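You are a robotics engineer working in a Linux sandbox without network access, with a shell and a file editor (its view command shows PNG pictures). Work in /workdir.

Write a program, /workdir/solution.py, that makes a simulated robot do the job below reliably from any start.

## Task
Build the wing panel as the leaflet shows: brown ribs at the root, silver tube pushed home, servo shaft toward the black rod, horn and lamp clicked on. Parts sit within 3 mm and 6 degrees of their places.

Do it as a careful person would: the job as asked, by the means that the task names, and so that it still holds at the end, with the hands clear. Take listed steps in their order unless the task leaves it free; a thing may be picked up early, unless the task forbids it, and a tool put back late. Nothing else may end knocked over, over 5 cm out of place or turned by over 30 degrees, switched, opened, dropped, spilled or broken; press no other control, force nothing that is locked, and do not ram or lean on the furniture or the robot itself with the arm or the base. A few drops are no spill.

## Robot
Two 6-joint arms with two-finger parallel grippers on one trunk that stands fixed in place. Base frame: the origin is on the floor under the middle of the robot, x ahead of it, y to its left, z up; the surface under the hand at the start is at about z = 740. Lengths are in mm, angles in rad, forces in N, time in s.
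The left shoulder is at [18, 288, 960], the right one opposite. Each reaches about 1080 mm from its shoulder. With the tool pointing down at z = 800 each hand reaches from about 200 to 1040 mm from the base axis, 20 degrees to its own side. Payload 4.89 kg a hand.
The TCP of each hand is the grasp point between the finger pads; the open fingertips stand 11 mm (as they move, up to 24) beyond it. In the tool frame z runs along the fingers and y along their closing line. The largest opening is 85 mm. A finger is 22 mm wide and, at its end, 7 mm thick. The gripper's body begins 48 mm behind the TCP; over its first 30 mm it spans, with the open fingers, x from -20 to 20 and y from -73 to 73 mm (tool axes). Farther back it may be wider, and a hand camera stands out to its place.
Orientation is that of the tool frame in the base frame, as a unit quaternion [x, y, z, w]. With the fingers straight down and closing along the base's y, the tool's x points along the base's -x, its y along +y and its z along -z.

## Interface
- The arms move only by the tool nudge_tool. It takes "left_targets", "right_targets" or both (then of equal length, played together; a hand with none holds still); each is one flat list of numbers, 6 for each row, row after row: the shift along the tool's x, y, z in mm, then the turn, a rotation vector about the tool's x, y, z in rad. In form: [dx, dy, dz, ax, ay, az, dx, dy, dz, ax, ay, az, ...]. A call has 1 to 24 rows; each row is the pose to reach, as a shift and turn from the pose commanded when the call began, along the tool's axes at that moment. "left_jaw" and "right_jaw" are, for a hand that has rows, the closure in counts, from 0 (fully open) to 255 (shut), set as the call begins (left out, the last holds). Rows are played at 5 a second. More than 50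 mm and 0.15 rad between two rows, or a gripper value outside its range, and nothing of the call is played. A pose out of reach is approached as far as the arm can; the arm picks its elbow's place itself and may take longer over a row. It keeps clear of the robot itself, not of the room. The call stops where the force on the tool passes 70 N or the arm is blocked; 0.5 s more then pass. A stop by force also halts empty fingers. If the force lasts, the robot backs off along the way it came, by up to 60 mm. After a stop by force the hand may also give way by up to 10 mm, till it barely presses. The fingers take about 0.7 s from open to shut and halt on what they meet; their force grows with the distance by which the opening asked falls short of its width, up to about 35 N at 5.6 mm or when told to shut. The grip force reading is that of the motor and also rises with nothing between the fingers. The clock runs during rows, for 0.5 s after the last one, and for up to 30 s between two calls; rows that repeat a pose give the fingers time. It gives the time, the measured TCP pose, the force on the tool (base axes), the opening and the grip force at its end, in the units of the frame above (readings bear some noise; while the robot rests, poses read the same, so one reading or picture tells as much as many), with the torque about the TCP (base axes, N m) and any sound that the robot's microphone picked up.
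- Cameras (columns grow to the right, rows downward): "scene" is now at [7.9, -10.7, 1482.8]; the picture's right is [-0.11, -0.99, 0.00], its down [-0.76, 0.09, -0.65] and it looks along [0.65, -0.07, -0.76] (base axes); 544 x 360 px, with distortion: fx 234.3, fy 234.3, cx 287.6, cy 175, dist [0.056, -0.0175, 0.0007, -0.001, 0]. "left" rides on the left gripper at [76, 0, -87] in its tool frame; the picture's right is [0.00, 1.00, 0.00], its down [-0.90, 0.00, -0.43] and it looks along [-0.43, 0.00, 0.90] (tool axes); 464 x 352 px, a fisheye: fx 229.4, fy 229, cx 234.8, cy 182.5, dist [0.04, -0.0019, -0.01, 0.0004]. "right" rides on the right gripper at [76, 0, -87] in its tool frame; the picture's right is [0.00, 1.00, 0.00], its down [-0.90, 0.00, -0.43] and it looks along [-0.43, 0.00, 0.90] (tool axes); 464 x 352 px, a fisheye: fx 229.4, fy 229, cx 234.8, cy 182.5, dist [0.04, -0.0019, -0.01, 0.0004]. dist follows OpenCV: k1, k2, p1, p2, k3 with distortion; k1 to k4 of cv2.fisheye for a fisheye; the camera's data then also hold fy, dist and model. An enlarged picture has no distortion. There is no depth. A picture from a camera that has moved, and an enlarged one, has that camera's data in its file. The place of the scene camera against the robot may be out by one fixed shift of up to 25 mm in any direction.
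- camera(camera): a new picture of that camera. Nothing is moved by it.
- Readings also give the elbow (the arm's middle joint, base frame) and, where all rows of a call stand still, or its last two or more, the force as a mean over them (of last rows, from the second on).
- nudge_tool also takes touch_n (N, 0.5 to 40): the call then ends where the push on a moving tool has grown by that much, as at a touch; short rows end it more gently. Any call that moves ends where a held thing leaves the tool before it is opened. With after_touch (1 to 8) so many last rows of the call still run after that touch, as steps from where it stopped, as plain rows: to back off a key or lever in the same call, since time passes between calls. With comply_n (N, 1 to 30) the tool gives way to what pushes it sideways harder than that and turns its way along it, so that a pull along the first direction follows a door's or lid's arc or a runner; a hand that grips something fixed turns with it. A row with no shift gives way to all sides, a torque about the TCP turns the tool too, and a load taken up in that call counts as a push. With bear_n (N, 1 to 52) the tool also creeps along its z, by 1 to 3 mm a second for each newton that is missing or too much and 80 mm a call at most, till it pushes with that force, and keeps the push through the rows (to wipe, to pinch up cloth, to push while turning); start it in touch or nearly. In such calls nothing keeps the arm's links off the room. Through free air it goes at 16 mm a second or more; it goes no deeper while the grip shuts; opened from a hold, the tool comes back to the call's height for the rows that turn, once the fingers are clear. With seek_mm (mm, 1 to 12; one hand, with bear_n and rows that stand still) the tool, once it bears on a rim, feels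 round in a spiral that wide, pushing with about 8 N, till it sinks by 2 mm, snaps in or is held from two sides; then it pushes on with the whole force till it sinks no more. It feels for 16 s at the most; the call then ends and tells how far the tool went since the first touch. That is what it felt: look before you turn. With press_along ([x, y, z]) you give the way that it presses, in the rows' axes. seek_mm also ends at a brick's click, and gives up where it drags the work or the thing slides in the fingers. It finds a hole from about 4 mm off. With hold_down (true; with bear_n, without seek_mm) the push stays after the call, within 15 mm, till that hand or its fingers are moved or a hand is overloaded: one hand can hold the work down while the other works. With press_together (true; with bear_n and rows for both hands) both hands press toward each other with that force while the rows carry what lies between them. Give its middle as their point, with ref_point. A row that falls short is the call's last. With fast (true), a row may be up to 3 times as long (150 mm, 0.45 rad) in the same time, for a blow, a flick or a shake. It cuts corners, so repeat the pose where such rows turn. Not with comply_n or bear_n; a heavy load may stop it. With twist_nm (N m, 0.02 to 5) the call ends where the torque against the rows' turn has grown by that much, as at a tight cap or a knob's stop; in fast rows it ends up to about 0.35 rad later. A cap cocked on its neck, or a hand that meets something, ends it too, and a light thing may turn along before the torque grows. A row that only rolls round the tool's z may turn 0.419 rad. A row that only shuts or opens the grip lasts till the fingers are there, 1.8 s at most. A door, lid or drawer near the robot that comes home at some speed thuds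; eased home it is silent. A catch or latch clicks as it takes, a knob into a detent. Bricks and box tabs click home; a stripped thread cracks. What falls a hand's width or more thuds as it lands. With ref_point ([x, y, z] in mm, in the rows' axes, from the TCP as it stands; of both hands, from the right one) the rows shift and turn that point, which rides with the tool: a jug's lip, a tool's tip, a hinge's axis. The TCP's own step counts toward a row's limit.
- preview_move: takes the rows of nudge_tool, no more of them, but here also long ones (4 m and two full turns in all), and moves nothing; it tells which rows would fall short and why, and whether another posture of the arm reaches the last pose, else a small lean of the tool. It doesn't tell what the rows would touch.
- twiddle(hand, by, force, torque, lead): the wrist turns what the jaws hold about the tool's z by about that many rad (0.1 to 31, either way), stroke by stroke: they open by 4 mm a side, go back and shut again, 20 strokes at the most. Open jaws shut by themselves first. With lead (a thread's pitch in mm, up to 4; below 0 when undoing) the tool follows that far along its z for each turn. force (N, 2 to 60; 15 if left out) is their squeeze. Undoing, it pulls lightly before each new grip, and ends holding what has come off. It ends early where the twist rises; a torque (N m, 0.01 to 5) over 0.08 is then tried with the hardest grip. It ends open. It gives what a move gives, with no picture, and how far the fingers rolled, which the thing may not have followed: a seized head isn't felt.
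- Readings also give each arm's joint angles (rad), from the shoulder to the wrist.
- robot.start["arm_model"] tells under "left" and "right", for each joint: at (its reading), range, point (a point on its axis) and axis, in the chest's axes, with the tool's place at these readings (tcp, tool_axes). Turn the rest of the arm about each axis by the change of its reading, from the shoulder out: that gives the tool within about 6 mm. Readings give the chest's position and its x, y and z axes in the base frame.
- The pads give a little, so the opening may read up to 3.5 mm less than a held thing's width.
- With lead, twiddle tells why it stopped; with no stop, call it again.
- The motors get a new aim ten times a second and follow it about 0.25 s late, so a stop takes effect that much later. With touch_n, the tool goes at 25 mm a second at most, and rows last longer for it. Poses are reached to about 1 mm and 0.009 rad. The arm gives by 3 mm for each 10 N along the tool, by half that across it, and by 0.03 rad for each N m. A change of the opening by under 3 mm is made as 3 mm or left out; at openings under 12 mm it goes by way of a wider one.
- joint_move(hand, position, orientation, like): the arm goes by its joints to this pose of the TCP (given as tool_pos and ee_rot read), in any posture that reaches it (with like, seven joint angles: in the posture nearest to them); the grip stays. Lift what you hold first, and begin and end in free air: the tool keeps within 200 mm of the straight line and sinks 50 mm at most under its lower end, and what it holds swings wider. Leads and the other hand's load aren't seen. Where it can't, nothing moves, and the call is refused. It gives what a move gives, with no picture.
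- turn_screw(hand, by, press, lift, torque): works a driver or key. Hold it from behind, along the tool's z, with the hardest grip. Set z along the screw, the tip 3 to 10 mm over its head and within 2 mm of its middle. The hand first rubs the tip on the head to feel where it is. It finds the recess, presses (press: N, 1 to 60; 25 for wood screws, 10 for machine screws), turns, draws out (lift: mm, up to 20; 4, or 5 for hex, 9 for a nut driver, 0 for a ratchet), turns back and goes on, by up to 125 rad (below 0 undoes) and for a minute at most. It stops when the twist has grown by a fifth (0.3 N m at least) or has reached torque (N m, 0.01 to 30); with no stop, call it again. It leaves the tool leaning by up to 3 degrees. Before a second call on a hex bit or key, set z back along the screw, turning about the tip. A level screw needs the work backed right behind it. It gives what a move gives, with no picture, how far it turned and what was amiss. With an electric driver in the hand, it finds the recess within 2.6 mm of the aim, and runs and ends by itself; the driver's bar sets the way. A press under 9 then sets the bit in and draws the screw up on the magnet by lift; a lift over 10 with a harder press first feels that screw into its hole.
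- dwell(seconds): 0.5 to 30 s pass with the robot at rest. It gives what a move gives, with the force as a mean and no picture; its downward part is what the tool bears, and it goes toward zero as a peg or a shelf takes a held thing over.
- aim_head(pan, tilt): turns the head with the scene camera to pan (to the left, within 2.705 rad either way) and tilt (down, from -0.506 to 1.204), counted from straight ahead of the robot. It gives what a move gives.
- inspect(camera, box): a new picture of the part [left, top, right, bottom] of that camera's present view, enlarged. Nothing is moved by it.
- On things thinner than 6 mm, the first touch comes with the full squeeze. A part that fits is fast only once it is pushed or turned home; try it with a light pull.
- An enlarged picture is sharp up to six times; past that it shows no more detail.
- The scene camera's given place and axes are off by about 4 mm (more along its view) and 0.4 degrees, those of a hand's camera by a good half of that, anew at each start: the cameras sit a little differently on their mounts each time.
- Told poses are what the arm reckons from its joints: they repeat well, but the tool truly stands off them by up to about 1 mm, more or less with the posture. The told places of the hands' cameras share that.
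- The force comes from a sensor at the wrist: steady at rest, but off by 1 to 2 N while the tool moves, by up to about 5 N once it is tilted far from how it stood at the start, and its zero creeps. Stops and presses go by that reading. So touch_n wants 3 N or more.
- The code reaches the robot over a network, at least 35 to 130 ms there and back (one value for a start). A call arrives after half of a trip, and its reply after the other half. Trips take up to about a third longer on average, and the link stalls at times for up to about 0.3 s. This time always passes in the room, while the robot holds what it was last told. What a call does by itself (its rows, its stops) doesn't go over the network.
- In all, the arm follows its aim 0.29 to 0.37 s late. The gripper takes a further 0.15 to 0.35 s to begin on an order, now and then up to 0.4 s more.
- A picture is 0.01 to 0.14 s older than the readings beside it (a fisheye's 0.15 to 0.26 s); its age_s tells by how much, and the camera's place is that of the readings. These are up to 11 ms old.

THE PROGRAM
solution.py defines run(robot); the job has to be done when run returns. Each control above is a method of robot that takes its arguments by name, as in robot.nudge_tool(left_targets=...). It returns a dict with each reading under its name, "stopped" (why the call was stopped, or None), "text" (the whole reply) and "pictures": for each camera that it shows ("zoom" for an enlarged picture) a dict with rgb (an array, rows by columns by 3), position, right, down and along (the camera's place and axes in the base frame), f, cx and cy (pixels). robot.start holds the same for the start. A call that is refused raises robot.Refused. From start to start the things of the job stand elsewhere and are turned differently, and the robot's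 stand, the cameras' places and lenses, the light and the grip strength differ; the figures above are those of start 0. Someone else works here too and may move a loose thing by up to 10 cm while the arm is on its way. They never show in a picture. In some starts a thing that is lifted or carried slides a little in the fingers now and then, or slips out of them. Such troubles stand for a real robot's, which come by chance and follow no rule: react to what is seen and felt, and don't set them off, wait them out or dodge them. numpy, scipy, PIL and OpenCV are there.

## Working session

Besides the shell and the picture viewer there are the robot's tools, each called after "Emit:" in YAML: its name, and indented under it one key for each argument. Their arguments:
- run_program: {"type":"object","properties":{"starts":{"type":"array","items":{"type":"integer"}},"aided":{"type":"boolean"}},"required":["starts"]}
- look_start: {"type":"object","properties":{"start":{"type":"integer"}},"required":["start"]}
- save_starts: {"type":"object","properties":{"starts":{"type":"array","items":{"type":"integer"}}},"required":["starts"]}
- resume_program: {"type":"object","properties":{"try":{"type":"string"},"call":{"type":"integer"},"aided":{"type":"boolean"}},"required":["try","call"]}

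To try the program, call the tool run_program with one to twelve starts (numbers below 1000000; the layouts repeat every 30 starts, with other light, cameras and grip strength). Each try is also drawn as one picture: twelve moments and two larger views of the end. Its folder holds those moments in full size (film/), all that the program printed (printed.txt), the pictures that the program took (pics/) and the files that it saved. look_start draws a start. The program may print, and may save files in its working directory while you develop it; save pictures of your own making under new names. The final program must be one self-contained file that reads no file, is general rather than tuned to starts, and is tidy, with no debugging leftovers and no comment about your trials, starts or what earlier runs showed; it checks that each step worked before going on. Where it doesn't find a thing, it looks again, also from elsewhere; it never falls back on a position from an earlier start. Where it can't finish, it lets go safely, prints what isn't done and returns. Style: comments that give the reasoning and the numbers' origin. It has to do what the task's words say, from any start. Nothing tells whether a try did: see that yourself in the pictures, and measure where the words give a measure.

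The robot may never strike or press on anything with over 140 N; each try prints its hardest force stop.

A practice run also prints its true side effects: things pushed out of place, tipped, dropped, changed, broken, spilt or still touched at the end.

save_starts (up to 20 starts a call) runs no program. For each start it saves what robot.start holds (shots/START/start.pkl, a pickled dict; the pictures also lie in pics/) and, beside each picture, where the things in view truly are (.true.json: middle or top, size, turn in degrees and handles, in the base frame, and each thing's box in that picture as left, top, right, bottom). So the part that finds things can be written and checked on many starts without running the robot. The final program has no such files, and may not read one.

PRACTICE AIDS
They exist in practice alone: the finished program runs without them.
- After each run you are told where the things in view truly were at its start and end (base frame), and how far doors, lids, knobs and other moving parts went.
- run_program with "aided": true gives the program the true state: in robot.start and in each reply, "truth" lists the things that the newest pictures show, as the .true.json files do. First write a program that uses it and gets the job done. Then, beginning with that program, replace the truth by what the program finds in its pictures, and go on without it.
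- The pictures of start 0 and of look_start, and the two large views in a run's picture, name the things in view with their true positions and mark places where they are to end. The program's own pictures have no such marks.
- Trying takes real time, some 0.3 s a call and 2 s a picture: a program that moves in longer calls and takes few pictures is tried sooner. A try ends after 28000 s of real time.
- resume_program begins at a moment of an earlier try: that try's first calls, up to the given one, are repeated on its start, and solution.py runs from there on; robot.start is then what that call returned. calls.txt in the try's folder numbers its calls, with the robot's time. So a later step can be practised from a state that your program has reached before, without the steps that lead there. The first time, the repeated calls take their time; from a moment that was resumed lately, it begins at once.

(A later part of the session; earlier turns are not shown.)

```bash
cd /workdir; cat dev/src/30_vision.py dev/src/40_robot.py
```

```text
# ------------------------------------------------------------------------------------------------ vision

# Colours are judged against the green mat, which cancels the light and the camera's cast. Each has ranges of
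# warmth log(R/B), greenness log(G/sqrt(RB)) and lightness log(mean/mat's mean), with the mat set to MAT.
MAT = np.array([70.0, 105.0, 86.0], np.float32)
COLOURS = {
    'mat': ((-0.3, -0.05), (0.2, 0.45), (-0.6, 0.5)),
    'blue': ((-1.4, -0.3), (-0.3, 0.08), (-0.8, 1.0)),
    'spruce': ((0.45, 0.85), (0.07, 0.17), (-0.4, 0.8)),
    'balsa': ((0.2, 0.48), (0.02, 0.11), (-0.35, 0.9)),
    'brown': ((0.45, 1.1), (-0.03, 0.08), (-1.0, 0.45)),
    'wood': ((0.2, 1.1), (-0.03, 0.11), (-1.0, 0.9)),
    'white': ((-0.08, 0.07), (-0.06, 0.05), (0.45, 2.0)),
    'pale': ((-0.1, 0.16), (-0.06, 0.05), (-0.6, 2.0)),     # white in the fingers' shadow
    'silver': ((-0.08, 0.14), (-0.05, 0.09), (-0.1, 2.0)),
    'paper': ((0.0, 0.2), (-0.04, 0.06), (0.3, 2.0)),
    'black': ((-0.2, 0.2), (-0.1, 0.1), (-3.0, -0.6)),
    'grey': ((-0.1, 0.08), (-0.02, 0.12), (-0.9, 0.2)),
    'orange': ((0.95, 1.6), (-0.1, 0.1), (-0.8, 0.7)),
    'red': ((0.6, 1.8), (-0.9, -0.28), (-1.0, 0.6)),
}
COLOUR_BLUR = (0.08, 0.05, 0.2)    # how gradually the three ranges end


def mat_colour(rgb):
    """The mat's colour in a picture, or None if it hardly shows."""
    flat = rgb[::3, ::3].reshape(-1, 3).astype(np.float32)
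    red, green, blue = np.log(flat + 8).T
    mat = (green - red > 0.3) & (green - blue > 0.08) & (flat[:, 1] > 45)
    return np.median(flat[mat], axis=0) if mat.mean() > 0.03 else None


class Picture:
    """An enlarged, so undistorted, picture. Its pose is the camera's: x to the right, y down, z ahead."""

    def __init__(self, rgb, focal, centre, pose, mat):
        self.rgb, self.focal, self.centre, self.pose = rgb, focal, np.array(centre), pose
        self.soft = cv2.GaussianBlur(rgb.astype(np.float32), (0, 0), 0.8)
        red, green, blue = cv2.split(np.log(self.soft * (MAT / mat) + 8))
        self.tones = (red - blue, green - (red + blue) / 2, (red + green + blue) / 3 - np.log(MAT + 8).mean())
        self.blockers = []      # (shape, pose, margin) of what stands in the way
        self.stacks = {}
        self.open = np.ones(rgb.shape[:2], np.float32)      # where a search may look

    def layers(self, colour):
        """The picture with a fourth layer, from 0 to 1: how well each pixel has that colour."""
        if colour not in self.stacks:
            miss = sum((np.maximum(np.maximum(low - tone, tone - high), 0) / blur) ** 2
                       for tone, (low, high), blur in zip(self.tones, COLOURS[colour], COLOUR_BLUR))
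            self.stacks[colour] = np.dstack([self.soft, np.exp(-miss).astype(np.float32)])
        return self.stacks[colour]

    def keep_to_table(self):
        """Closes floor, walls and the table's dark edge to a search: all that is outside the mat's outline."""
        mat = cv2.morphologyEx((self.layers('mat')[..., 3] > 0.7).astype(np.uint8), cv2.MORPH_OPEN, np.ones((5, 5)))
        if mat.any():
            self.open[:] = 0
            cv2.fillConvexPoly(self.open, cv2.convexHull(cv2.findNonZero(mat)), 1)

    def cover(self, shape, pose):
        """Closes what a known thing takes up to a search."""
        for solid in shape.solids:
            outline = cv2.convexHull(self.pixels(solid, pose).clip(-9999, 9999).round().astype(np.int32))
            cv2.fillConvexPoly(self.open, outline, 0)
            cv2.polylines(self.open, [outline], True, 0, 2)

    @property
    def eye(self):
        return self.pose[:3, 3]

    def pixels(self, points, pose=np.eye(4)):
        """Where points, given in a frame with that pose (or those poses), lie in the picture."""
        seen = carry(inv(self.pose) @ pose, points)
        return self.centre + self.focal * seen[..., :2] / np.maximum(seen[..., 2:], 1.0)

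    def ground(self, pixels, height):
        """The points at that height which lie behind the pixels."""
        rays = np.c_[(np.atleast_2d(pixels) - self.centre) / self.focal, np.ones(len(np.atleast_2d(pixels)))]
        rays = rays @ self.pose[:3, :3].T
        return self.eye + rays * (height - self.eye[2]) / np.minimum(rays[:, 2:], -0.05)

    def holds(self, pixels):
        return ((pixels > 3) & (pixels < np.array(self.rgb.shape[1::-1]) - 4)).all(-1)

    def scale(self, points):
        """Pixels per mm at the points."""
        return self.focal / np.maximum((points - self.eye) @ self.pose[:3, 2], 1.0)


def sample(image, pixels):
    pixels = pixels.astype(np.float32)
    return cv2.remap(image, pixels[..., 0], pixels[..., 1], cv2.INTER_LINEAR, borderMode=cv2.BORDER_REPLICATE)


class Edges:
    """The edges of a posed shape that a picture should show."""

    def __init__(self, picture, shape, pose, blockers=(), most=700):
        self.picture = picture
        eye = carry(inv(pose), picture.eye)
        view = unit(eye - shape.points)
        a, b = (view * shape.face_a).sum(1), (view * shape.face_b).sum(1)
        crease = (a > 0) & (b > 0) & ((shape.face_a * shape.face_b).sum(1) < 0.8)
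        index = np.flatnonzero(((a * b < 0) | crease) & picture.holds(picture.pixels(shape.points, pose)))
        index = index[~shape.hides(shape.points[index], eye, -0.05)]
        for other, where, margin in (*picture.blockers, *blockers):
            index = index[~other.hides(carry(inv(where) @ pose, shape.points[index]),
                                       carry(inv(where), picture.eye), margin)]
        # Thinning by weight spares the short edges.
        total = np.cumsum(shape.weight[index])
        self.weight = shape.weight[index]
        if len(index) > most:
            keep, count = np.unique(np.searchsorted(total, (np.arange(most) + 0.5) / most * total[-1]),
                                    return_counts=True)
            index, self.weight = index[keep], count * total[-1] / most
        self.points, self.outline = shape.points[index], ~crease[index]
        at = picture.pixels(self.points, pose)
        self.along = unit(picture.pixels(self.points + 0.2 * shape.along[index], pose) - at)
        self.out = self.along[:, ::-1] * (-1, 1)
        outward = picture.pixels(self.points + 0.2 * (shape.face_a + shape.face_b)[index], pose) - at
        self.out *= np.where((self.out * outward).sum(1) < 0, -1, 1)[:, None]
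        self.scale = picture.scale(carry(pose, self.points))

    def __len__(self):
        return len(self.points)

    def score(self, poses, gap, colour):
        """For each pose, the share of the edges that have a step across them and the colour on their inside."""
        at = self.picture.pixels(self.points, poses)
        step = self.out * np.maximum(gap * self.scale, 1.2)[:, None]
        image = self.picture.layers(colour)
        inner, outer = sample(image, at - step), sample(image, at + step)
        change = ((inner[..., :3] - outer[..., :3]) ** 2).sum(-1)
        sharp = change / (change + 18.0 ** 2)
        fits = np.where(self.outline, sharp * (0.15 + 0.85 * inner[..., 3]) * (1 - 0.4 * outer[..., 3]),
                        (0.5 + 0.5 * sharp) * (0.1 + 0.5 * (inner[..., 3] * outer[..., 3])))
        return (fits * self.picture.holds(at)) @ self.weight

    def match(self, pose, reach):
        """Looks across each edge, up to the reach in mm, for a step; gives its pixel and how much it counts."""
        at = self.picture.pixels(self.points, pose)
        span = np.maximum(reach * self.scale, 2.0)
        count = int(min(24, max(5, 2 * span.max())))
        offsets = np.linspace(-1, 1, 2 * count + 1) * span[:, None]
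        line = at[:, None] + offsets[..., None] * self.out[:, None]
        across = 0.7 * self.out[:, None]
        slope = norm(sum(sample(self.picture.soft, line + across + k * self.along[:, None])
                         - sample(self.picture.soft, line - across + k * self.along[:, None])
                         for k in (-1.5, 0, 1.5)), axis=2) / 3
        left, middle, right = slope[:, :-2], slope[:, 1:-1], slope[:, 2:]
        peaks = middle * ((middle >= left) & (middle > right))
        best = np.argmax(peaks * np.exp(-(offsets[:, 1:-1] / span[:, None]) ** 2), axis=1)
        a, b, c, peak, offset = (v[np.arange(len(best)), best] for v in (left, middle, right, peaks, offsets[:, 1:]))
        offset = offset + 0.5 * (a - c) / np.minimum(a - 2 * b + c, -1e-6) * span / count * (peak > 0)
        return at + offset[:, None] * self.out, peak ** 2 / (peak ** 2 + 6.0 ** 2) * (peak > 2.5)


def search(pictures, shape, colour, pose, spread, blockers=(), tries=700):
    """The best scoring pose within the spread (six half-widths in the shape's axes), by narrowing random draws."""
    sets = [e for e in (Edges(p, shape, pose, blockers, 200) for p in pictures) if len(e)]
    if not sets:
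        return pose
    random = np.random.default_rng(0)
    spread = np.array(spread, float)
    lever = np.r_[1, 1, 1, np.sqrt(np.roll(shape.corners.var(0), 1) + np.roll(shape.corners.var(0), 2))]
    draws = random.uniform(-1, 1, (2 * tries, 6)) * spread
    for gap in (1.6, 1.2, 0.8, 0.5):
        scores = sum(e.score(pose @ twist(draws), gap, colour) for e in sets)
        best = draws[np.argsort(-scores)[:12]]
        width = np.minimum(np.maximum(0.6 * gap / lever, 0.5 * best.std(0)), 0.5 * spread)
        draws = np.vstack([best, best[random.integers(0, 12, tries)] + random.normal(size=(tries, 6)) * width])
    return pose @ twist(best[0])


def solve(residuals, prior, sigma, weights, tolerance):
    """Robust Gauss-Newton: the step that brings the residuals (in pixels) to zero, held by a prior."""
    step = np.zeros(len(sigma))
    base = residuals(step)
    jacobian = np.array([(residuals(1e-5 * e) - base) / 1e-5 for e in np.eye(len(sigma))]).T
    for _ in range(5):
        w = weights / (1 + ((base + jacobian @ step) / tolerance) ** 2) ** 2
        information = jacobian.T @ (jacobian * w[:, None]) + np.diag(1 / np.square(sigma))
        step = np.linalg.solve(information, -jacobian.T @ (w * base) - prior / np.square(sigma))
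    return step


REACHES = (1.5, 0.8, 0.5)   # mm: how far each round of a fit looks for its edges


def refine(pictures, shape, pose, sigma, prior=None, blockers=(), reaches=REACHES):
    """Fits the shape's edges to the pictures; sigma says how far each freedom may stray from the prior pose."""
    prior = pose if prior is None else prior
    sets = [e for e in (Edges(p, shape, pose, blockers) for p in pictures) if len(e)]
    for reach in reaches if sets else ():
        found = [e.match(pose, reach) for e in sets]

        def residuals(step):
            moved = pose @ twist(step)
            return np.concatenate([((e.picture.pixels(e.points, moved) - at) * e.out).sum(1)
                                   for e, (at, _) in zip(sets, found)])

        # Close up, it is no longer the pixels that limit a fit but the model, which is good to some 0.3 mm.
        weights = np.concatenate([e.weight * trust / (1 + (0.3 * e.scale) ** 2) for e, (_, trust) in zip(sets, found)])
        tolerance = np.concatenate([np.maximum(0.6 * reach * e.scale, 1.0) for e in sets])
        pose = pose @ twist(solve(residuals, untwist(inv(prior) @ pose), np.array(sigma), weights, tolerance))
    return pose


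def support(pictures, shape, colour, pose, blockers=()):
    """How well the pictures bear the pose out, from 0 to about 0.8."""
    sets = [e for e in (Edges(p, shape, pose, blockers) for p in pictures) if len(e)]
    return sum(e.score(pose[None], 0.5, colour)[0] for e in sets) / (sum(e.weight.sum() for e in sets) + 3.0)


def confirm(pictures, shape, colour, expected, sigma, spread, blockers):
    """(support, pose) of a shape that should be within sigma of the expected pose.

    Among many edges some other pose always fits a little, so one within the spread must fit clearly better."""
    near = refine(pictures, shape, expected, sigma, None, blockers)
    far = search(pictures, shape, colour, expected, spread, blockers)
    far = refine(pictures, shape, far, np.add(sigma, spread), expected, blockers)
    fits = [(support(pictures, shape, colour, pose, blockers), pose) for pose in (near, far)]
    log('     near', round(fits[0][0], 2), untwist(inv(expected) @ near) * DEG, 'far', round(fits[1][0], 2), untwist(inv(expected) @ far) * DEG)  #DEV
    show('confirm', pictures, [(shape, near, blockers), (shape, far, blockers)], colour, expected, sigma, spread)  #DEV
    return fits[int(fits[1][0] > fits[0][0] + 0.06)]


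def sightings(picture, shape, colour, region, rest=np.eye(4), most=4, swing=None):
    """Poses at which the shape, resting as given, may lie in the region ((x0, x1), (y0, y1)); best first.

    The picture is laid flat at the shape's height, and the shape's outline from above is slid and turned over it.
    Long outlines look the same after half a turn, so they are turned by no more than that."""
    rest = frame(*-carry(rest, shape.middle)[:2]) @ rest
    solids = [carry(rest, solid) for solid in shape.solids]
    corners = np.vstack(solids)
    height = 0.35 * corners[:, 2].min() + 0.65 * corners[:, 2].max()
    radius = norm(corners[:, :2], axis=1).max()
    cell = 2.5 if radius > 50 else 1.5
    swing = swing or (math.pi / 2 if radius > 25 else math.pi)
    xs, ys = (np.arange(low - radius, high + radius, cell) for low, high in region)
    at = picture.pixels(np.dstack([*np.meshgrid(xs, ys), np.full((len(ys), len(xs)), height)]))
    flat = sample(picture.layers(colour)[..., 3] * picture.open, at) * picture.holds(at)
    half = int(radius / cell) + 5
    best, best_yaw = np.zeros_like(flat), np.zeros_like(flat)
    for yaw in np.arange(-swing, swing, min(0.3, 4.5 / radius)):
        mask = np.zeros((2 * half + 1,) * 2, np.uint8)
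        for solid in solids:
            outline = (carry(frame(yaw=yaw), solid)[:, :2] / cell + half) * 16
            cv2.fillConvexPoly(mask, cv2.convexHull(outline.astype(np.int32)), 1, cv2.LINE_4, 4)
        ring = cv2.dilate(mask, np.ones((7, 7))) - cv2.dilate(mask, np.ones((3, 3)))
        fit = cv2.filter2D(flat, -1, (mask / mask.sum() - ring / ring.sum()).astype(np.float32),
                           borderType=cv2.BORDER_CONSTANT)
        best_yaw[fit > best] = yaw
        best = np.maximum(best, fit)
    best *= np.outer(abs(ys - np.mean(region[1])) < np.ptp(region[1]) / 2,
                     abs(xs - np.mean(region[0])) < np.ptp(region[0]) / 2)
    poses = []
    while len(poses) < most and best.max() > 0.12:
        row, column = np.unravel_index(best.argmax(), best.shape)
        place = frame(xs[column], ys[row], 0, best_yaw[row, column])
        poses.append(place @ rest)
        taken = cv2.convexHull(((carry(place, corners)[:, :2] - (xs[0], ys[0])) / cell).astype(np.int32))
        cv2.fillConvexPoly(best, taken, 0)
        cv2.polylines(best, [taken], True, 0, 7)
    return poses


# ------------------------------------------------------------------------------------------------- robot

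DOWN = np.diag([-1.0, 1.0, -1.0, 1.0])      # fingers down, closing along y, camera toward the robot
FINGERTIP = 24.0                            # how far nearly shut fingers reach beyond the TCP
JAW_WIDTHS = ((0, 255), (8.8, 230), (15, 210), (25.2, 180), (38.8, 140), (58.4, 80), (85.2, 0))   # (mm, counts)
ROW_SHIFT, ROW_TURN, ROWS = 45.0, 0.135, 24     # a little under the limits of a row, and the rows of a call


class Trouble(Exception):
    """A step didn't work out."""


class Dropped(Trouble):
    """The thing that was held is gone."""


class Link:
    """The robot, with its latest readings."""

    def __init__(self, robot):
        self.robot, self.reply = robot, robot.start
        self.heard = ''

    def call(self, control, **arguments):
        try:
            reply = getattr(self.robot, control)(**arguments)
        except self.robot.Refused as refusal:
            raise Trouble(f'{control} was refused: {refusal}') from refusal
        self.reply = {**self.reply, **reply}
        self.heard += ' '.join(line for line in reply['text'].splitlines() if line.startswith('heard'))
        return reply


def camera_pose(data):
    pose = frame(*data['position'])
    pose[:3, :3] = Rotation.from_matrix(np.c_[data['right'], data['down'], data['along']]).as_matrix()
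    return pose


class Camera:
    """A camera that gives enlarged pictures, posed in the jig's frame."""

    def __init__(self, link, name):
        self.link, self.name = link, name
        self.data = link.robot.start['pictures'][name]
        self.size = np.array(np.shape(self.data['rgb'])[1::-1])
        self.jig = frame(z=TABLE)       # the jig in the base frame, as it appears to this camera
        self.mount = np.eye(4)          # how the camera truly sits against its told pose
        self.mat = MAT

    def raw_pixels(self, slopes):
        """Where rays with these slopes (x/z, y/z) lie in the distorted picture; the leading terms will do."""
        radius, k = norm(slopes, axis=1, keepdims=True) + 1e-9, self.data['dist']
        angle = np.arctan(radius) if self.data['model'] == 'fisheye' else np.minimum(radius, 1.4)
        bent = angle * (1 + k[0] * angle ** 2 + k[1] * angle ** 4)
        return (self.data['cx'], self.data['cy']) + self.data['f'] * slopes / radius * bent

    def enlarge(self, slopes, aspect):
        """An enlarged picture that takes in those rays, as far as the camera sees them."""
        at = self.raw_pixels(slopes).clip(0, self.size)
        shape = np.array([aspect, 1.0])
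        # Past six times an enlarged picture shows no more, and a very wide one wastes its pixels on the corners.
        size = np.clip((np.ptp(at, axis=0) / shape).max(), self.size[0] / 6 / aspect + 1, 250) * shape
        corner = ((at.min(0) + at.max(0) - size) / 2).clip(0, self.size - size - 1)
        reply = self.link.call('inspect', camera=self.name, box=[int(v) for v in (*corner, *(corner + size))])
        return reply['pictures']['zoom']

    def picture(self, rgb, focal, centre, told):
        mat = mat_colour(rgb)
        self.mat = self.mat if mat is None else mat
        picture = Picture(rgb, focal, centre, inv(self.jig) @ told @ self.mount, self.mat)
        picture.told = told
        return picture

    def slopes(self, points, told):
        seen = carry(inv(inv(self.jig) @ told @ self.mount), points)
        return seen[:, :2] / np.maximum(seen[:, 2:], 1.0)

    def shoot(self, points, told, aspect):
        zoom = self.enlarge(self.slopes(points, told), aspect)
        return self.picture(np.asarray(zoom['rgb']), zoom['f'], (zoom['cx'], zoom['cy']), camera_pose(zoom))


class Head(Camera):
    TILE = np.array([0.56, 0.36])   # slopes spanned by one tile of a panorama: about a pixel per mm on the table

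    def __init__(self, link):
        super().__init__(link, 'scene')
        self.told = camera_pose(self.data)

    def aim(self, point):
        x, y, z = carry(self.jig, point) - self.told[:3, 3]
        self.link.call('aim_head', pan=math.atan2(y, x), tilt=math.atan2(-z, math.hypot(x, y)))
        self.told = camera_pose(self.link.call('camera', camera=self.name)['pictures'][self.name])

    def look(self, points):
        return self.shoot(points, self.told, self.size[0] / self.size[1])

    def panorama(self, points):
        """One sharp picture of a wide area. Its tiles share eye and axes, so they join by scale and shift alone."""
        slopes = self.slopes(points, self.told)
        low, span = slopes.min(0), np.ptp(slopes, axis=0)
        counts = np.ceil(span / (0.94 * self.TILE)).astype(int)
        focal = self.size[0] / self.TILE[0]
        size = (span * focal).astype(int)
        total, weights = np.zeros((size[1], size[0], 3), np.float32), np.zeros((size[1], size[0], 1), np.float32)
        for cell in np.ndindex(*counts):
            middle = low + (np.array(cell) + 0.5) * span / counts
            zoom = self.enlarge(middle + 0.53 * span / counts * [(-1, -1), (-1, 1), (1, -1), (1, 1)],
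                                self.size[0] / self.size[1])
            rgb, scale = np.asarray(zoom['rgb'], np.float32), focal / zoom['f']
            placing = np.c_[scale * np.eye(2), -low * focal - scale * np.array([zoom['cx'], zoom['cy']])]
            weight = cv2.warpAffine(np.pad(np.ones(np.array(rgb.shape[:2]) - 4), 2), placing, size)[..., None]
            total += weight * cv2.warpAffine(rgb, placing, size, flags=cv2.INTER_CUBIC)
            weights += weight
        rgb = (total / np.maximum(weights, 1e-6)).clip(0, 255).astype(np.uint8)
        return self.picture(rgb, focal, -low * focal, camera_pose(zoom))


@lru_cache(None)
def gripper(width, with_camera=True):
    """The gripper at that opening, in the tool's frame: body, camera, pads, their links and knuckles."""
    half = width / 2
    tip = FINGERTIP + 0.2 - 57 + math.sqrt(57 ** 2 - (half - 6.3) ** 2)     # the fingers swing on 57 mm links
    solids = [box((-38, 38), (-42, 42), (-150, -70))] + [box((38, 98), (-24, 24), (-125, -72))] * with_camera
    for side in (1, -1):
        link = ((half + 7.5, tip - 6), (half + 16.5, tip - 16), (half + 20, tip - 40), (half + 7.5, tip - 40))
        knuckle = ((half + 2, tip - 38), (half + 24, tip - 38), (max(half + 31, 58), -62), (max(half + 31, 58), -78),
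                   (8, -78))
        solids += [box((-11, 11), (half * side, (half + 7.5) * side), (tip - 38, tip)),
                   prism_x(np.array(link) * (side, 1), (-8, 8)), prism_x(np.array(knuckle) * (side, 1), (-20, 20))]
    return Shape(solids, 4.0)


def swing_and_yaw(tool):
    """Splits the tool's orientation into its lean from upright (a level rotation vector) and its yaw."""
    axis = np.cross(-UP, tool[:3, 2])
    swing = unit(axis) * math.atan2(norm(axis), -tool[2, 2])
    upright = turn(*-swing) @ tool @ DOWN
    return swing, math.atan2(upright[1, 0], upright[0, 0])


class Arm(Camera):
    """An arm with its gripper and camera. Its poses are the TCP's, in the jig's frame."""

    def __init__(self, link, name):
        super().__init__(link, name)
        self.side = 1 if name == 'left' else -1
        self.camera_in_tool = inv(self.told) @ camera_pose(self.data)
        # The arm waits high and to its own side, out of the head's view and the other arm's way.
        self.parking = frame(480, 620 * self.side, 1080, 0.3 * self.side) @ DOWN
        self.aim = self.told    # the commanded pose, from which rows count; in the base frame
        self.held = None        # the thing in the fingers
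        self.grip = None        # the tool's pose in that thing's frame
        self.origin = None      # the tool's pose as it took that thing

    def reading(self, name):
        return self.link.reply[f'{self.name}_{name}']

    @property
    def told(self):
        pose = frame(*self.reading('tool_pos'))
        pose[:3, :3] = Rotation.from_quat(self.reading('ee_rot')).as_matrix()
        return pose

    @property
    def tool(self):
        return inv(self.jig) @ self.told

    @property
    def width(self):
        return self.reading('width')

    @property
    def body(self):
        """The gripper as something that blocks a view."""
        return gripper(round(max(self.width, 0)), False), self.tool, 0.8

    def posture(self, tool):
        """How many mm of reach are to spare at that pose, and the heading of the arm's plane.

        From the arm's model: the shoulder's axes cross at (60, 420, 960), the wrist is 242 mm behind the TCP and
        133 mm beside the arm's plane, a 100 mm link leads to it, and the two long links span 817 mm."""
        pose = self.jig @ tool
        wrist = pose[:3, 3] - 242 * pose[:3, 2] - (60, 420 * self.side, 960)
        heading = math.atan2(wrist[1], wrist[0]) + self.side * math.asin(133 / max(norm(wrist[:2]), 133))
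        ahead = np.array([math.cos(heading), math.sin(heading), 0])
        end = wrist - 100 * unit(np.cross(pose[:3, 2], np.cross(UP, ahead)))
        return 817 - math.hypot(end @ ahead, end[2]), heading

    def roll(self, tool):
        """The last joint's angle at that pose, near enough."""
        return wrap(swing_and_yaw(self.jig @ tool)[1] - self.posture(tool)[1])

    def reaches(self, tool):
        return self.posture(tool)[0] > 6 and abs(self.roll(tool)) < 2.8

    def pulled_in(self, tool):
        """The pose, shifted toward the shoulder as far as the reach calls for."""
        while self.posture(tool)[0] < 8:
            heading = self.posture(tool)[1]
            tool = frame(-5 * math.cos(heading), -5 * math.sin(heading)) @ tool
        return tool

    def path(self, start, goal, step=ROW_SHIFT):
        """Poses a row apart on the straight way, turning the way round that the last joint allows."""
        ends = []
        for pose in (start, goal):
            swing, yaw = swing_and_yaw(pose)
            heading = self.posture(pose)[1]
            ends.append(np.r_[pose[:3, 3], swing, heading + wrap(yaw - heading)])
        change = ends[1] - ends[0]
        count = max(1, math.ceil(max(norm(change[:3]) / step, (norm(change[3:6]) + abs(change[6])) / ROW_TURN)))
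        return [twist(v[:6]) @ frame(yaw=v[6]) @ DOWN for v in np.linspace(*ends, count + 1)[1:]]

    def play(self, poses, opening=None, **options):
        """One call of rows."""
        start, end = self.aim, self.jig @ poses[-1]
        options[f'{self.name}_targets'] = [float(v) for pose in poses for v in untwist(inv(start) @ self.jig @ pose)]
        if opening is not None:
            options[f'{self.name}_jaw'] = int(np.interp(opening, *zip(*JAW_WIDTHS)))
        reply = self.link.call('nudge_tool', **options)
        if not reply['stopped']:
            self.aim = end
        elif "on the row's line" in reply['text']:
            way = unit((end - start)[:3, 3])
            self.aim = frame(*way * (way @ (self.told - end)[:3, 3])) @ end
        else:
            self.aim = self.told
        return reply

    def resync(self):
        """Commands the present pose outright, in free air.

        After a stop the commanded pose is known only as finely as the readings, and a long way magnifies that.
        With it known, the arm is off by no more than half of its steps, which are 1 mm and 0.01 rad."""
        self.aim = self.told
        self.link.call('joint_move', hand=self.name, position=self.aim[:3, 3].tolist(),
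                       orientation=Rotation.from_matrix(self.aim[:3, :3]).as_quat().tolist(),
                       like=self.reading('joint angles'))

    def follow(self, poses, opening=None, **options):
        """Plays the poses and comes to rest at the last; tells whether something stopped the arm on the way."""
        poses = poses + poses[-1:]
        for first in range(0, len(poses), ROWS - 2):
            stopped = self.play(poses[first:first + ROWS - 2], opening, **options)['stopped']
            if self.held and opening is None and ('left the tool' in (stopped or '') or self.width < 1.5):
                raise Dropped(f'the {self.held.kind.name} slipped out of the fingers')
            if stopped:
                return True
        return False

    def move(self, goal, opening=None):
        """Goes through free air to the goal."""
        if self.follow(self.path(inv(self.jig) @ self.aim, goal), opening):
            raise Trouble(f'the {self.name} arm was stopped: {self.link.reply["stopped"]}')
        if norm((self.tool - goal)[:3, 3]) > 12:
            raise Trouble(f'the {self.name} arm fell short')

    def feel(self, goal, force, step):
        """Goes to the goal by steps of that length, unless it meets that force first; tells whether it did."""
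        return self.follow(self.path(inv(self.jig) @ self.aim, goal, step), touch_n=force)

    def set_fingers(self, opening):
        self.play([self.tool], opening)
        self.play([self.tool])

    def look(self, points):
        picture = self.shoot(points, self.told @ self.camera_in_tool, 1.0)
        picture.blockers.append(self.body)
        return picture
```

```bash
cd /workdir; cat dev/src/50_job.py
```

```text
# ------------------------------------------------------------------------------------------------- bench

WORK_AREA = ((-290, 320), (-800, 480))      # where the kit may lie, round the jig
FREE = 1e3                                  # a sigma that leaves a freedom to the pictures
RESTING = (FREE, FREE, 0.3, 0.004, 0.004, FREE)     # sigmas for a thing that stands on a known level
SEEN = 0.3                                  # the support from which a fit counts; chance gives under 0.2


def around(shape, pose, margin):
    """The corners of a box round the posed shape, to aim a camera at."""
    return carry(pose, box(*zip(shape.low - margin, shape.high + margin)))


def recognise(pictures, shape, colour, guess, blockers, loyalty=0.0):
    """(support, pose) of a shape that rests about at the guess.

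    A small outline tells little about the turn, a long one all but which end is which: each way is tried,
    and where they fit about alike, the guess is kept."""
    x, y, _ = carry(guess, shape.middle)
    ways, swing = (2, 9 / shape.radius) if shape.radius > 30 else (8, 0.4)
    fits = []
    for way in range(ways):
        pose = frame(x, y, 0, way * math.tau / ways) @ frame(-x, -y) @ guess
        pose = search(pictures, shape, colour, pose, (10, 10, 0, 0, 0, swing), blockers, 500)
        pose = refine(pictures, shape, pose, RESTING, blockers=blockers)
        fits.append((support(pictures, shape, colour, pose, blockers) + loyalty * (way == 0), pose))
    log('     ways', [round(float(f[0]), 2) for f in fits]) if shape in (STRIP, FULL_RACK) or loyalty > 0.03 else 0  #DEV
    return max(fits, key=lambda fit: fit[0])


def raised(pose, height):
    return frame(z=height) @ pose


@dataclass(eq=False)
class Thing:
    shape: Shape
    pose: np.ndarray = None     # None while nobody knows where it is
    kind: Kind = None           # None for what is not a part of the wing
    placed: bool = False
    trace: np.ndarray = None    # where it was last, before it went missing


class Bench:
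    """The robot's knowledge of what lies where on the table."""

    def __init__(self, robot):
        self.link = Link(robot)
        self.head = Head(self.link)
        self.arms = self.left, self.right = Arm(self.link, 'left'), Arm(self.link, 'right')
        self.jig = Thing(JIG, np.eye(4))
        self.things = [self.jig]

    def others(self, *but):
        return [thing for thing in self.things if thing.pose is not None and thing not in but]

    def blockers(self, *but):
        return [(thing.shape, thing.pose, 0.3) for thing in self.others(*but)]

    def room(self, shape, pose, *but, enough=12.0):
        """The least room between a posed shape and the table or anything on it."""
        room = min(enough, carry(pose, shape.corners)[:, 2].min())
        for thing in self.others(*but):
            room = thing.shape.gap(shape, inv(thing.pose) @ pose, room)
        return room

    def find_jig(self):
        """Finds the jig with the head and makes it the frame of all places."""
        for arm in self.arms:
            self.park(arm)
        for y in (0, 350, -350):
            self.head.aim((700, y, 0))
            region = ((400, 1000), (y - 450, y + 450))
            wide = self.head.look(box(*region, (0,)))
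            for guess in sightings(wide, COMBS, 'blue', region, most=2, swing=0.5):
                pose = self.fit_jig(self.head.look(around(JIG, guess, 30)), guess, 30)
                if pose is not None:
                    for camera in (self.head, *self.arms):
                        camera.jig = camera.jig @ pose
                    self.head.aim((-20, -160, 0))
                    return
        raise Trouble('the jig was not found')

    @staticmethod
    def fit_jig(picture, guess, doubt):
        """The jig's pose in a picture that shows most of it, if it is within the doubt of the guess."""
        x, y, _ = carry(guess, COMBS.middle)
        region = ((x - doubt, x + doubt), (y - doubt, y + doubt))
        for pose in sightings(picture, COMBS, 'blue', region, frame(yaw=untwist(guess)[5]), 1, 0.08):
            pose = search([picture], COMBS, 'blue', pose, (15, 15, 25, 0, 0, 0.03))
            pose = refine([picture], JIG, pose, (FREE, FREE, FREE, 0.002, 0.002, FREE), reaches=(4, 2, 1, 1))
            if support([picture], COMBS, 'blue', pose) > SEEN:
                return pose
        return None

    def calibrate(self, arm):
        """Finds how the camera sits on the gripper and where this arm reckons the jig to be.

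        Turning and leaning the hand between the views tells the two apart."""
        y = -170 + 100 * arm.side
        arm.move(frame(70, y, 250) @ DOWN, 20)
        pose = self.fit_jig(arm.look(around(JIG, np.eye(4), 40)), np.eye(4), 45)
        if pose is None:
            raise Trouble(f'the {arm.name} hand does not see the jig')
        arm.jig = arm.jig @ pose
        views = []
        for yaw, lean in ((-1.3, 0.1), (0, -0.35), (0, 0.3), (1.3, 0.1)):
            arm.move(arm.pulled_in(frame(20, y, 125, yaw) @ DOWN @ turn(y=lean) @ frame(x=-45)))
            picture = arm.look(box((-45, 125), (y - 85, y + 85), (BED,)))
            pose = search([picture], COMBS, 'blue', np.eye(4), (9, 9, 6, 0, 0, 0.012))
            pose = refine([picture], JIG, pose, (5, 5, 5, 0.01, 0.01, 0.01), reaches=(2, 1, 0.5, 0.5))
            if support([picture], COMBS, 'blue', pose) > SEEN:
                views.append((picture, Edges(picture, JIG, pose, most=60).points, pose))
        if len(views) < 3:
            raise Trouble(f'the {arm.name} hand does not see the jig')

        def misfit(v):
            errors = [v / (20, 20, 20, 0.002, 0.002, 0.02, 3, 3, 3, 0.005, 0.005, 0.005)]
            for picture, points, pose in views:
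                expected = picture.pose @ inv(twist(v[6:])) @ inv(picture.pose) @ twist(v[:6])
                error = (picture.pixels(points, expected) - picture.pixels(points, pose))
                errors.append((error / picture.scale(points)[:, None]).ravel() / 0.3)
            return np.concatenate(errors)

        solution = least_squares(misfit, np.zeros(12), x_scale=[1, 1, 1, 0.003, 0.003, 0.003] * 2).x
        arm.jig, arm.mount = arm.jig @ twist(solution[:6]), twist(solution[6:])

    def panorama(self):
        """The whole work area as the head sees it with both arms out of the way."""
        for arm in self.arms:
            self.park(arm)
        picture = self.head.panorama(box(*WORK_AREA, (0,)))
        self.anchor(self.head, [picture], 5.0)
        picture.keep_to_table()
        return picture

    def anchor(self, camera, pictures, doubt=1.0):
        """Takes the error of the camera's told pose out, by what the first picture shows of the jig."""
        blockers = self.blockers(self.jig)
        reaches = (3, 2, 1, 0.5) if doubt > 2 else REACHES
        pose = refine(pictures[:1], JIG, np.eye(4), (doubt, doubt, doubt, 1e-5, 1e-5, 0.004), None, blockers, reaches)
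        camera.jig = camera.jig @ pose
        for picture in pictures:
            picture.pose = inv(pose) @ picture.pose
            picture.blockers = [(shape, inv(pose) @ where, margin) for shape, where, margin in picture.blockers]
        if camera in self.arms and camera.held:
            camera.held.pose = camera.tool @ inv(camera.grip)

    def survey(self):
        """Finds the leaflet, the rack and every part, each in what the ones before leave unexplained."""
        picture = self.panorama()

        def add(shape, pose, kind=None):
            self.things.append(Thing(shape, pose, kind))
            if pose is not None:
                picture.cover(shape, pose)
            return self.things[-1]

        def best(shape, colour, height):
            fits = [recognise([picture], shape, colour, guess, self.blockers(), 0.03)
                    for guess in sightings(picture, shape, colour, WORK_AREA, frame(z=height), 3)]
            seen, pose = max(fits, key=lambda fit: fit[0], default=(0, None))
            return pose if seen > 0.2 else None

        picture.cover(JIG, np.eye(4))
        for foot in sightings(picture, LEAFLET_FOOT, 'paper', ((140, 420), (-500, 200)), most=1, swing=0.6):
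            add(LEAFLET, search([picture], LEAFLET, 'paper', foot, (25, 25, 0, 0, 0, 0.05)))
        rack = best(FULL_RACK, 'wood', 0)
        if rack is None:
            raise Trouble('the rack of ribs was not found')
        add(RACK, rack)
        paleness = [support([picture], RIB, 'balsa', rack @ slot) for slot in RACK_SLOTS]
        for slot, rank in zip(RACK_SLOTS, np.argsort(np.argsort(paleness))):
            add(RIB, rack @ slot, BROWN_RIB if rank < 3 else BALSA_RIB)
        for kinds, tray in (((SPRUCE_SPAR,) * 3, SPAR_TRAY), ((EDGE_STRIP, CARBON_ROD, SILVER_TUBE), LONG_TRAY)):
            parts = [add(kind.shape, best(kind.shape, kind.colour, kind.shelf), kind) for kind in kinds]
            if all(part.pose is not None for part in parts):
                # The tray lies under the middle of its parts; the trailing edge shows which way round.
                x, y, _ = np.median([part.pose[:3, 3] for part in parts], axis=0)
                add(tray, frame(x, y, 0, untwist(parts[0].pose)[5]))
        for kind in (WING_TIP, SERVO_MOUNT, RED_LAMP, SERVO_HORN, AILERON_SERVO):
            add(kind.shape, best(kind.shape, kind.colour, 0), kind)

    def views(self, point):
        """Pictures in which to look for a missing part: the head's, then the hands', from that point outward."""
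        yield self.panorama()
        spots = product(*(np.linspace(low + 100, high - 100, round((high - low) / 220)) for low, high in WORK_AREA))
        for x, y in (point[:2], *sorted(spots, key=lambda spot: norm(spot - point[:2]))):
            arm = self.left if y > -250 else self.right
            self.travel(arm, arm.pulled_in(frame(x, y, 170) @ DOWN), 0)
            yield arm.look(box((x - 140, x + 140), (y - 140, y + 140), (0,)))

    def guesses(self, part):
        """Poses at which the part may be, the likely ones first."""
        kind = part.kind
        if part.trace is not None:
            yield part.trace
        for picture in self.views(np.zeros(3) if part.trace is None else part.trace[:3, 3]):
            blockers = self.blockers(part)
            for thing in self.others(part):
                if thing.shape not in (RACK, SPAR_TRAY, LONG_TRAY):
                    picture.cover(thing.shape, thing.pose)
            fits = [recognise([picture], part.shape, kind.colour, guess, blockers) for height in {0, kind.shelf}
                    for guess in sightings(picture, part.shape, kind.colour, WORK_AREA, frame(z=height), 3)]
            log('   guesses', [(round(f[0], 2), untwist(f[1])[:3].round()) for f in fits])  #DEV
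            yield from (pose for seen, pose in sorted(fits, key=lambda fit: -fit[0]) if seen > 0.2)

    def park(self, arm):
        goal = inv(arm.jig) @ arm.parking
        if norm((arm.tool - goal)[:3, 3]) > 30:
            arm.move(raised(arm.tool, max(0, 130 - arm.tool[2, 3])))
            arm.move(goal)

    def travel(self, arm, goal, opening=None, room=10.0):
        """Takes the hand, and what it holds, up, across and down to the goal, as low as keeps clear of all."""
        self.park(self.left if arm is self.right else self.right)
        loads = [(gripper(round(max(arm.width, opening or 0))), np.eye(4))]
        loads += [(arm.held.shape, inv(arm.grip))] if arm.held else []
        start = arm.tool

        def clear(legs):
            poses = [pose for a, b in zip(legs, legs[1:]) for pose in [a] + arm.path(a, b, 20)]
            return all(arm.posture(pose)[0] > 0 and self.room(shape, pose @ offset, arm.held) >= room
                       for pose in poses for shape, offset in loads)

        for height, detour in product(range(80, 280, 15), (False, True)):
            ends = [arm.pulled_in(raised(pose, max(0, height - pose[2, 3]))) for pose in (start, goal)]
            # The detour keeps to the front of the table, where a long part can turn clear of the leaflet.
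            legs = [ends[0], *(frame(min(0, -50 - pose[0, 3])) @ pose for pose in ends if detour), ends[1]]
            if clear(legs):
                break
        else:
            raise Trouble(f'there is no clear way for the {arm.name} arm')
        if norm(legs[0] - start) > 2:
            arm.move(legs[0])
        arm.resync()
        for before, pose in zip(legs, (*legs[1:], goal)):
            if norm(pose - before) > 0.01 or opening:
                arm.move(pose, opening)
```

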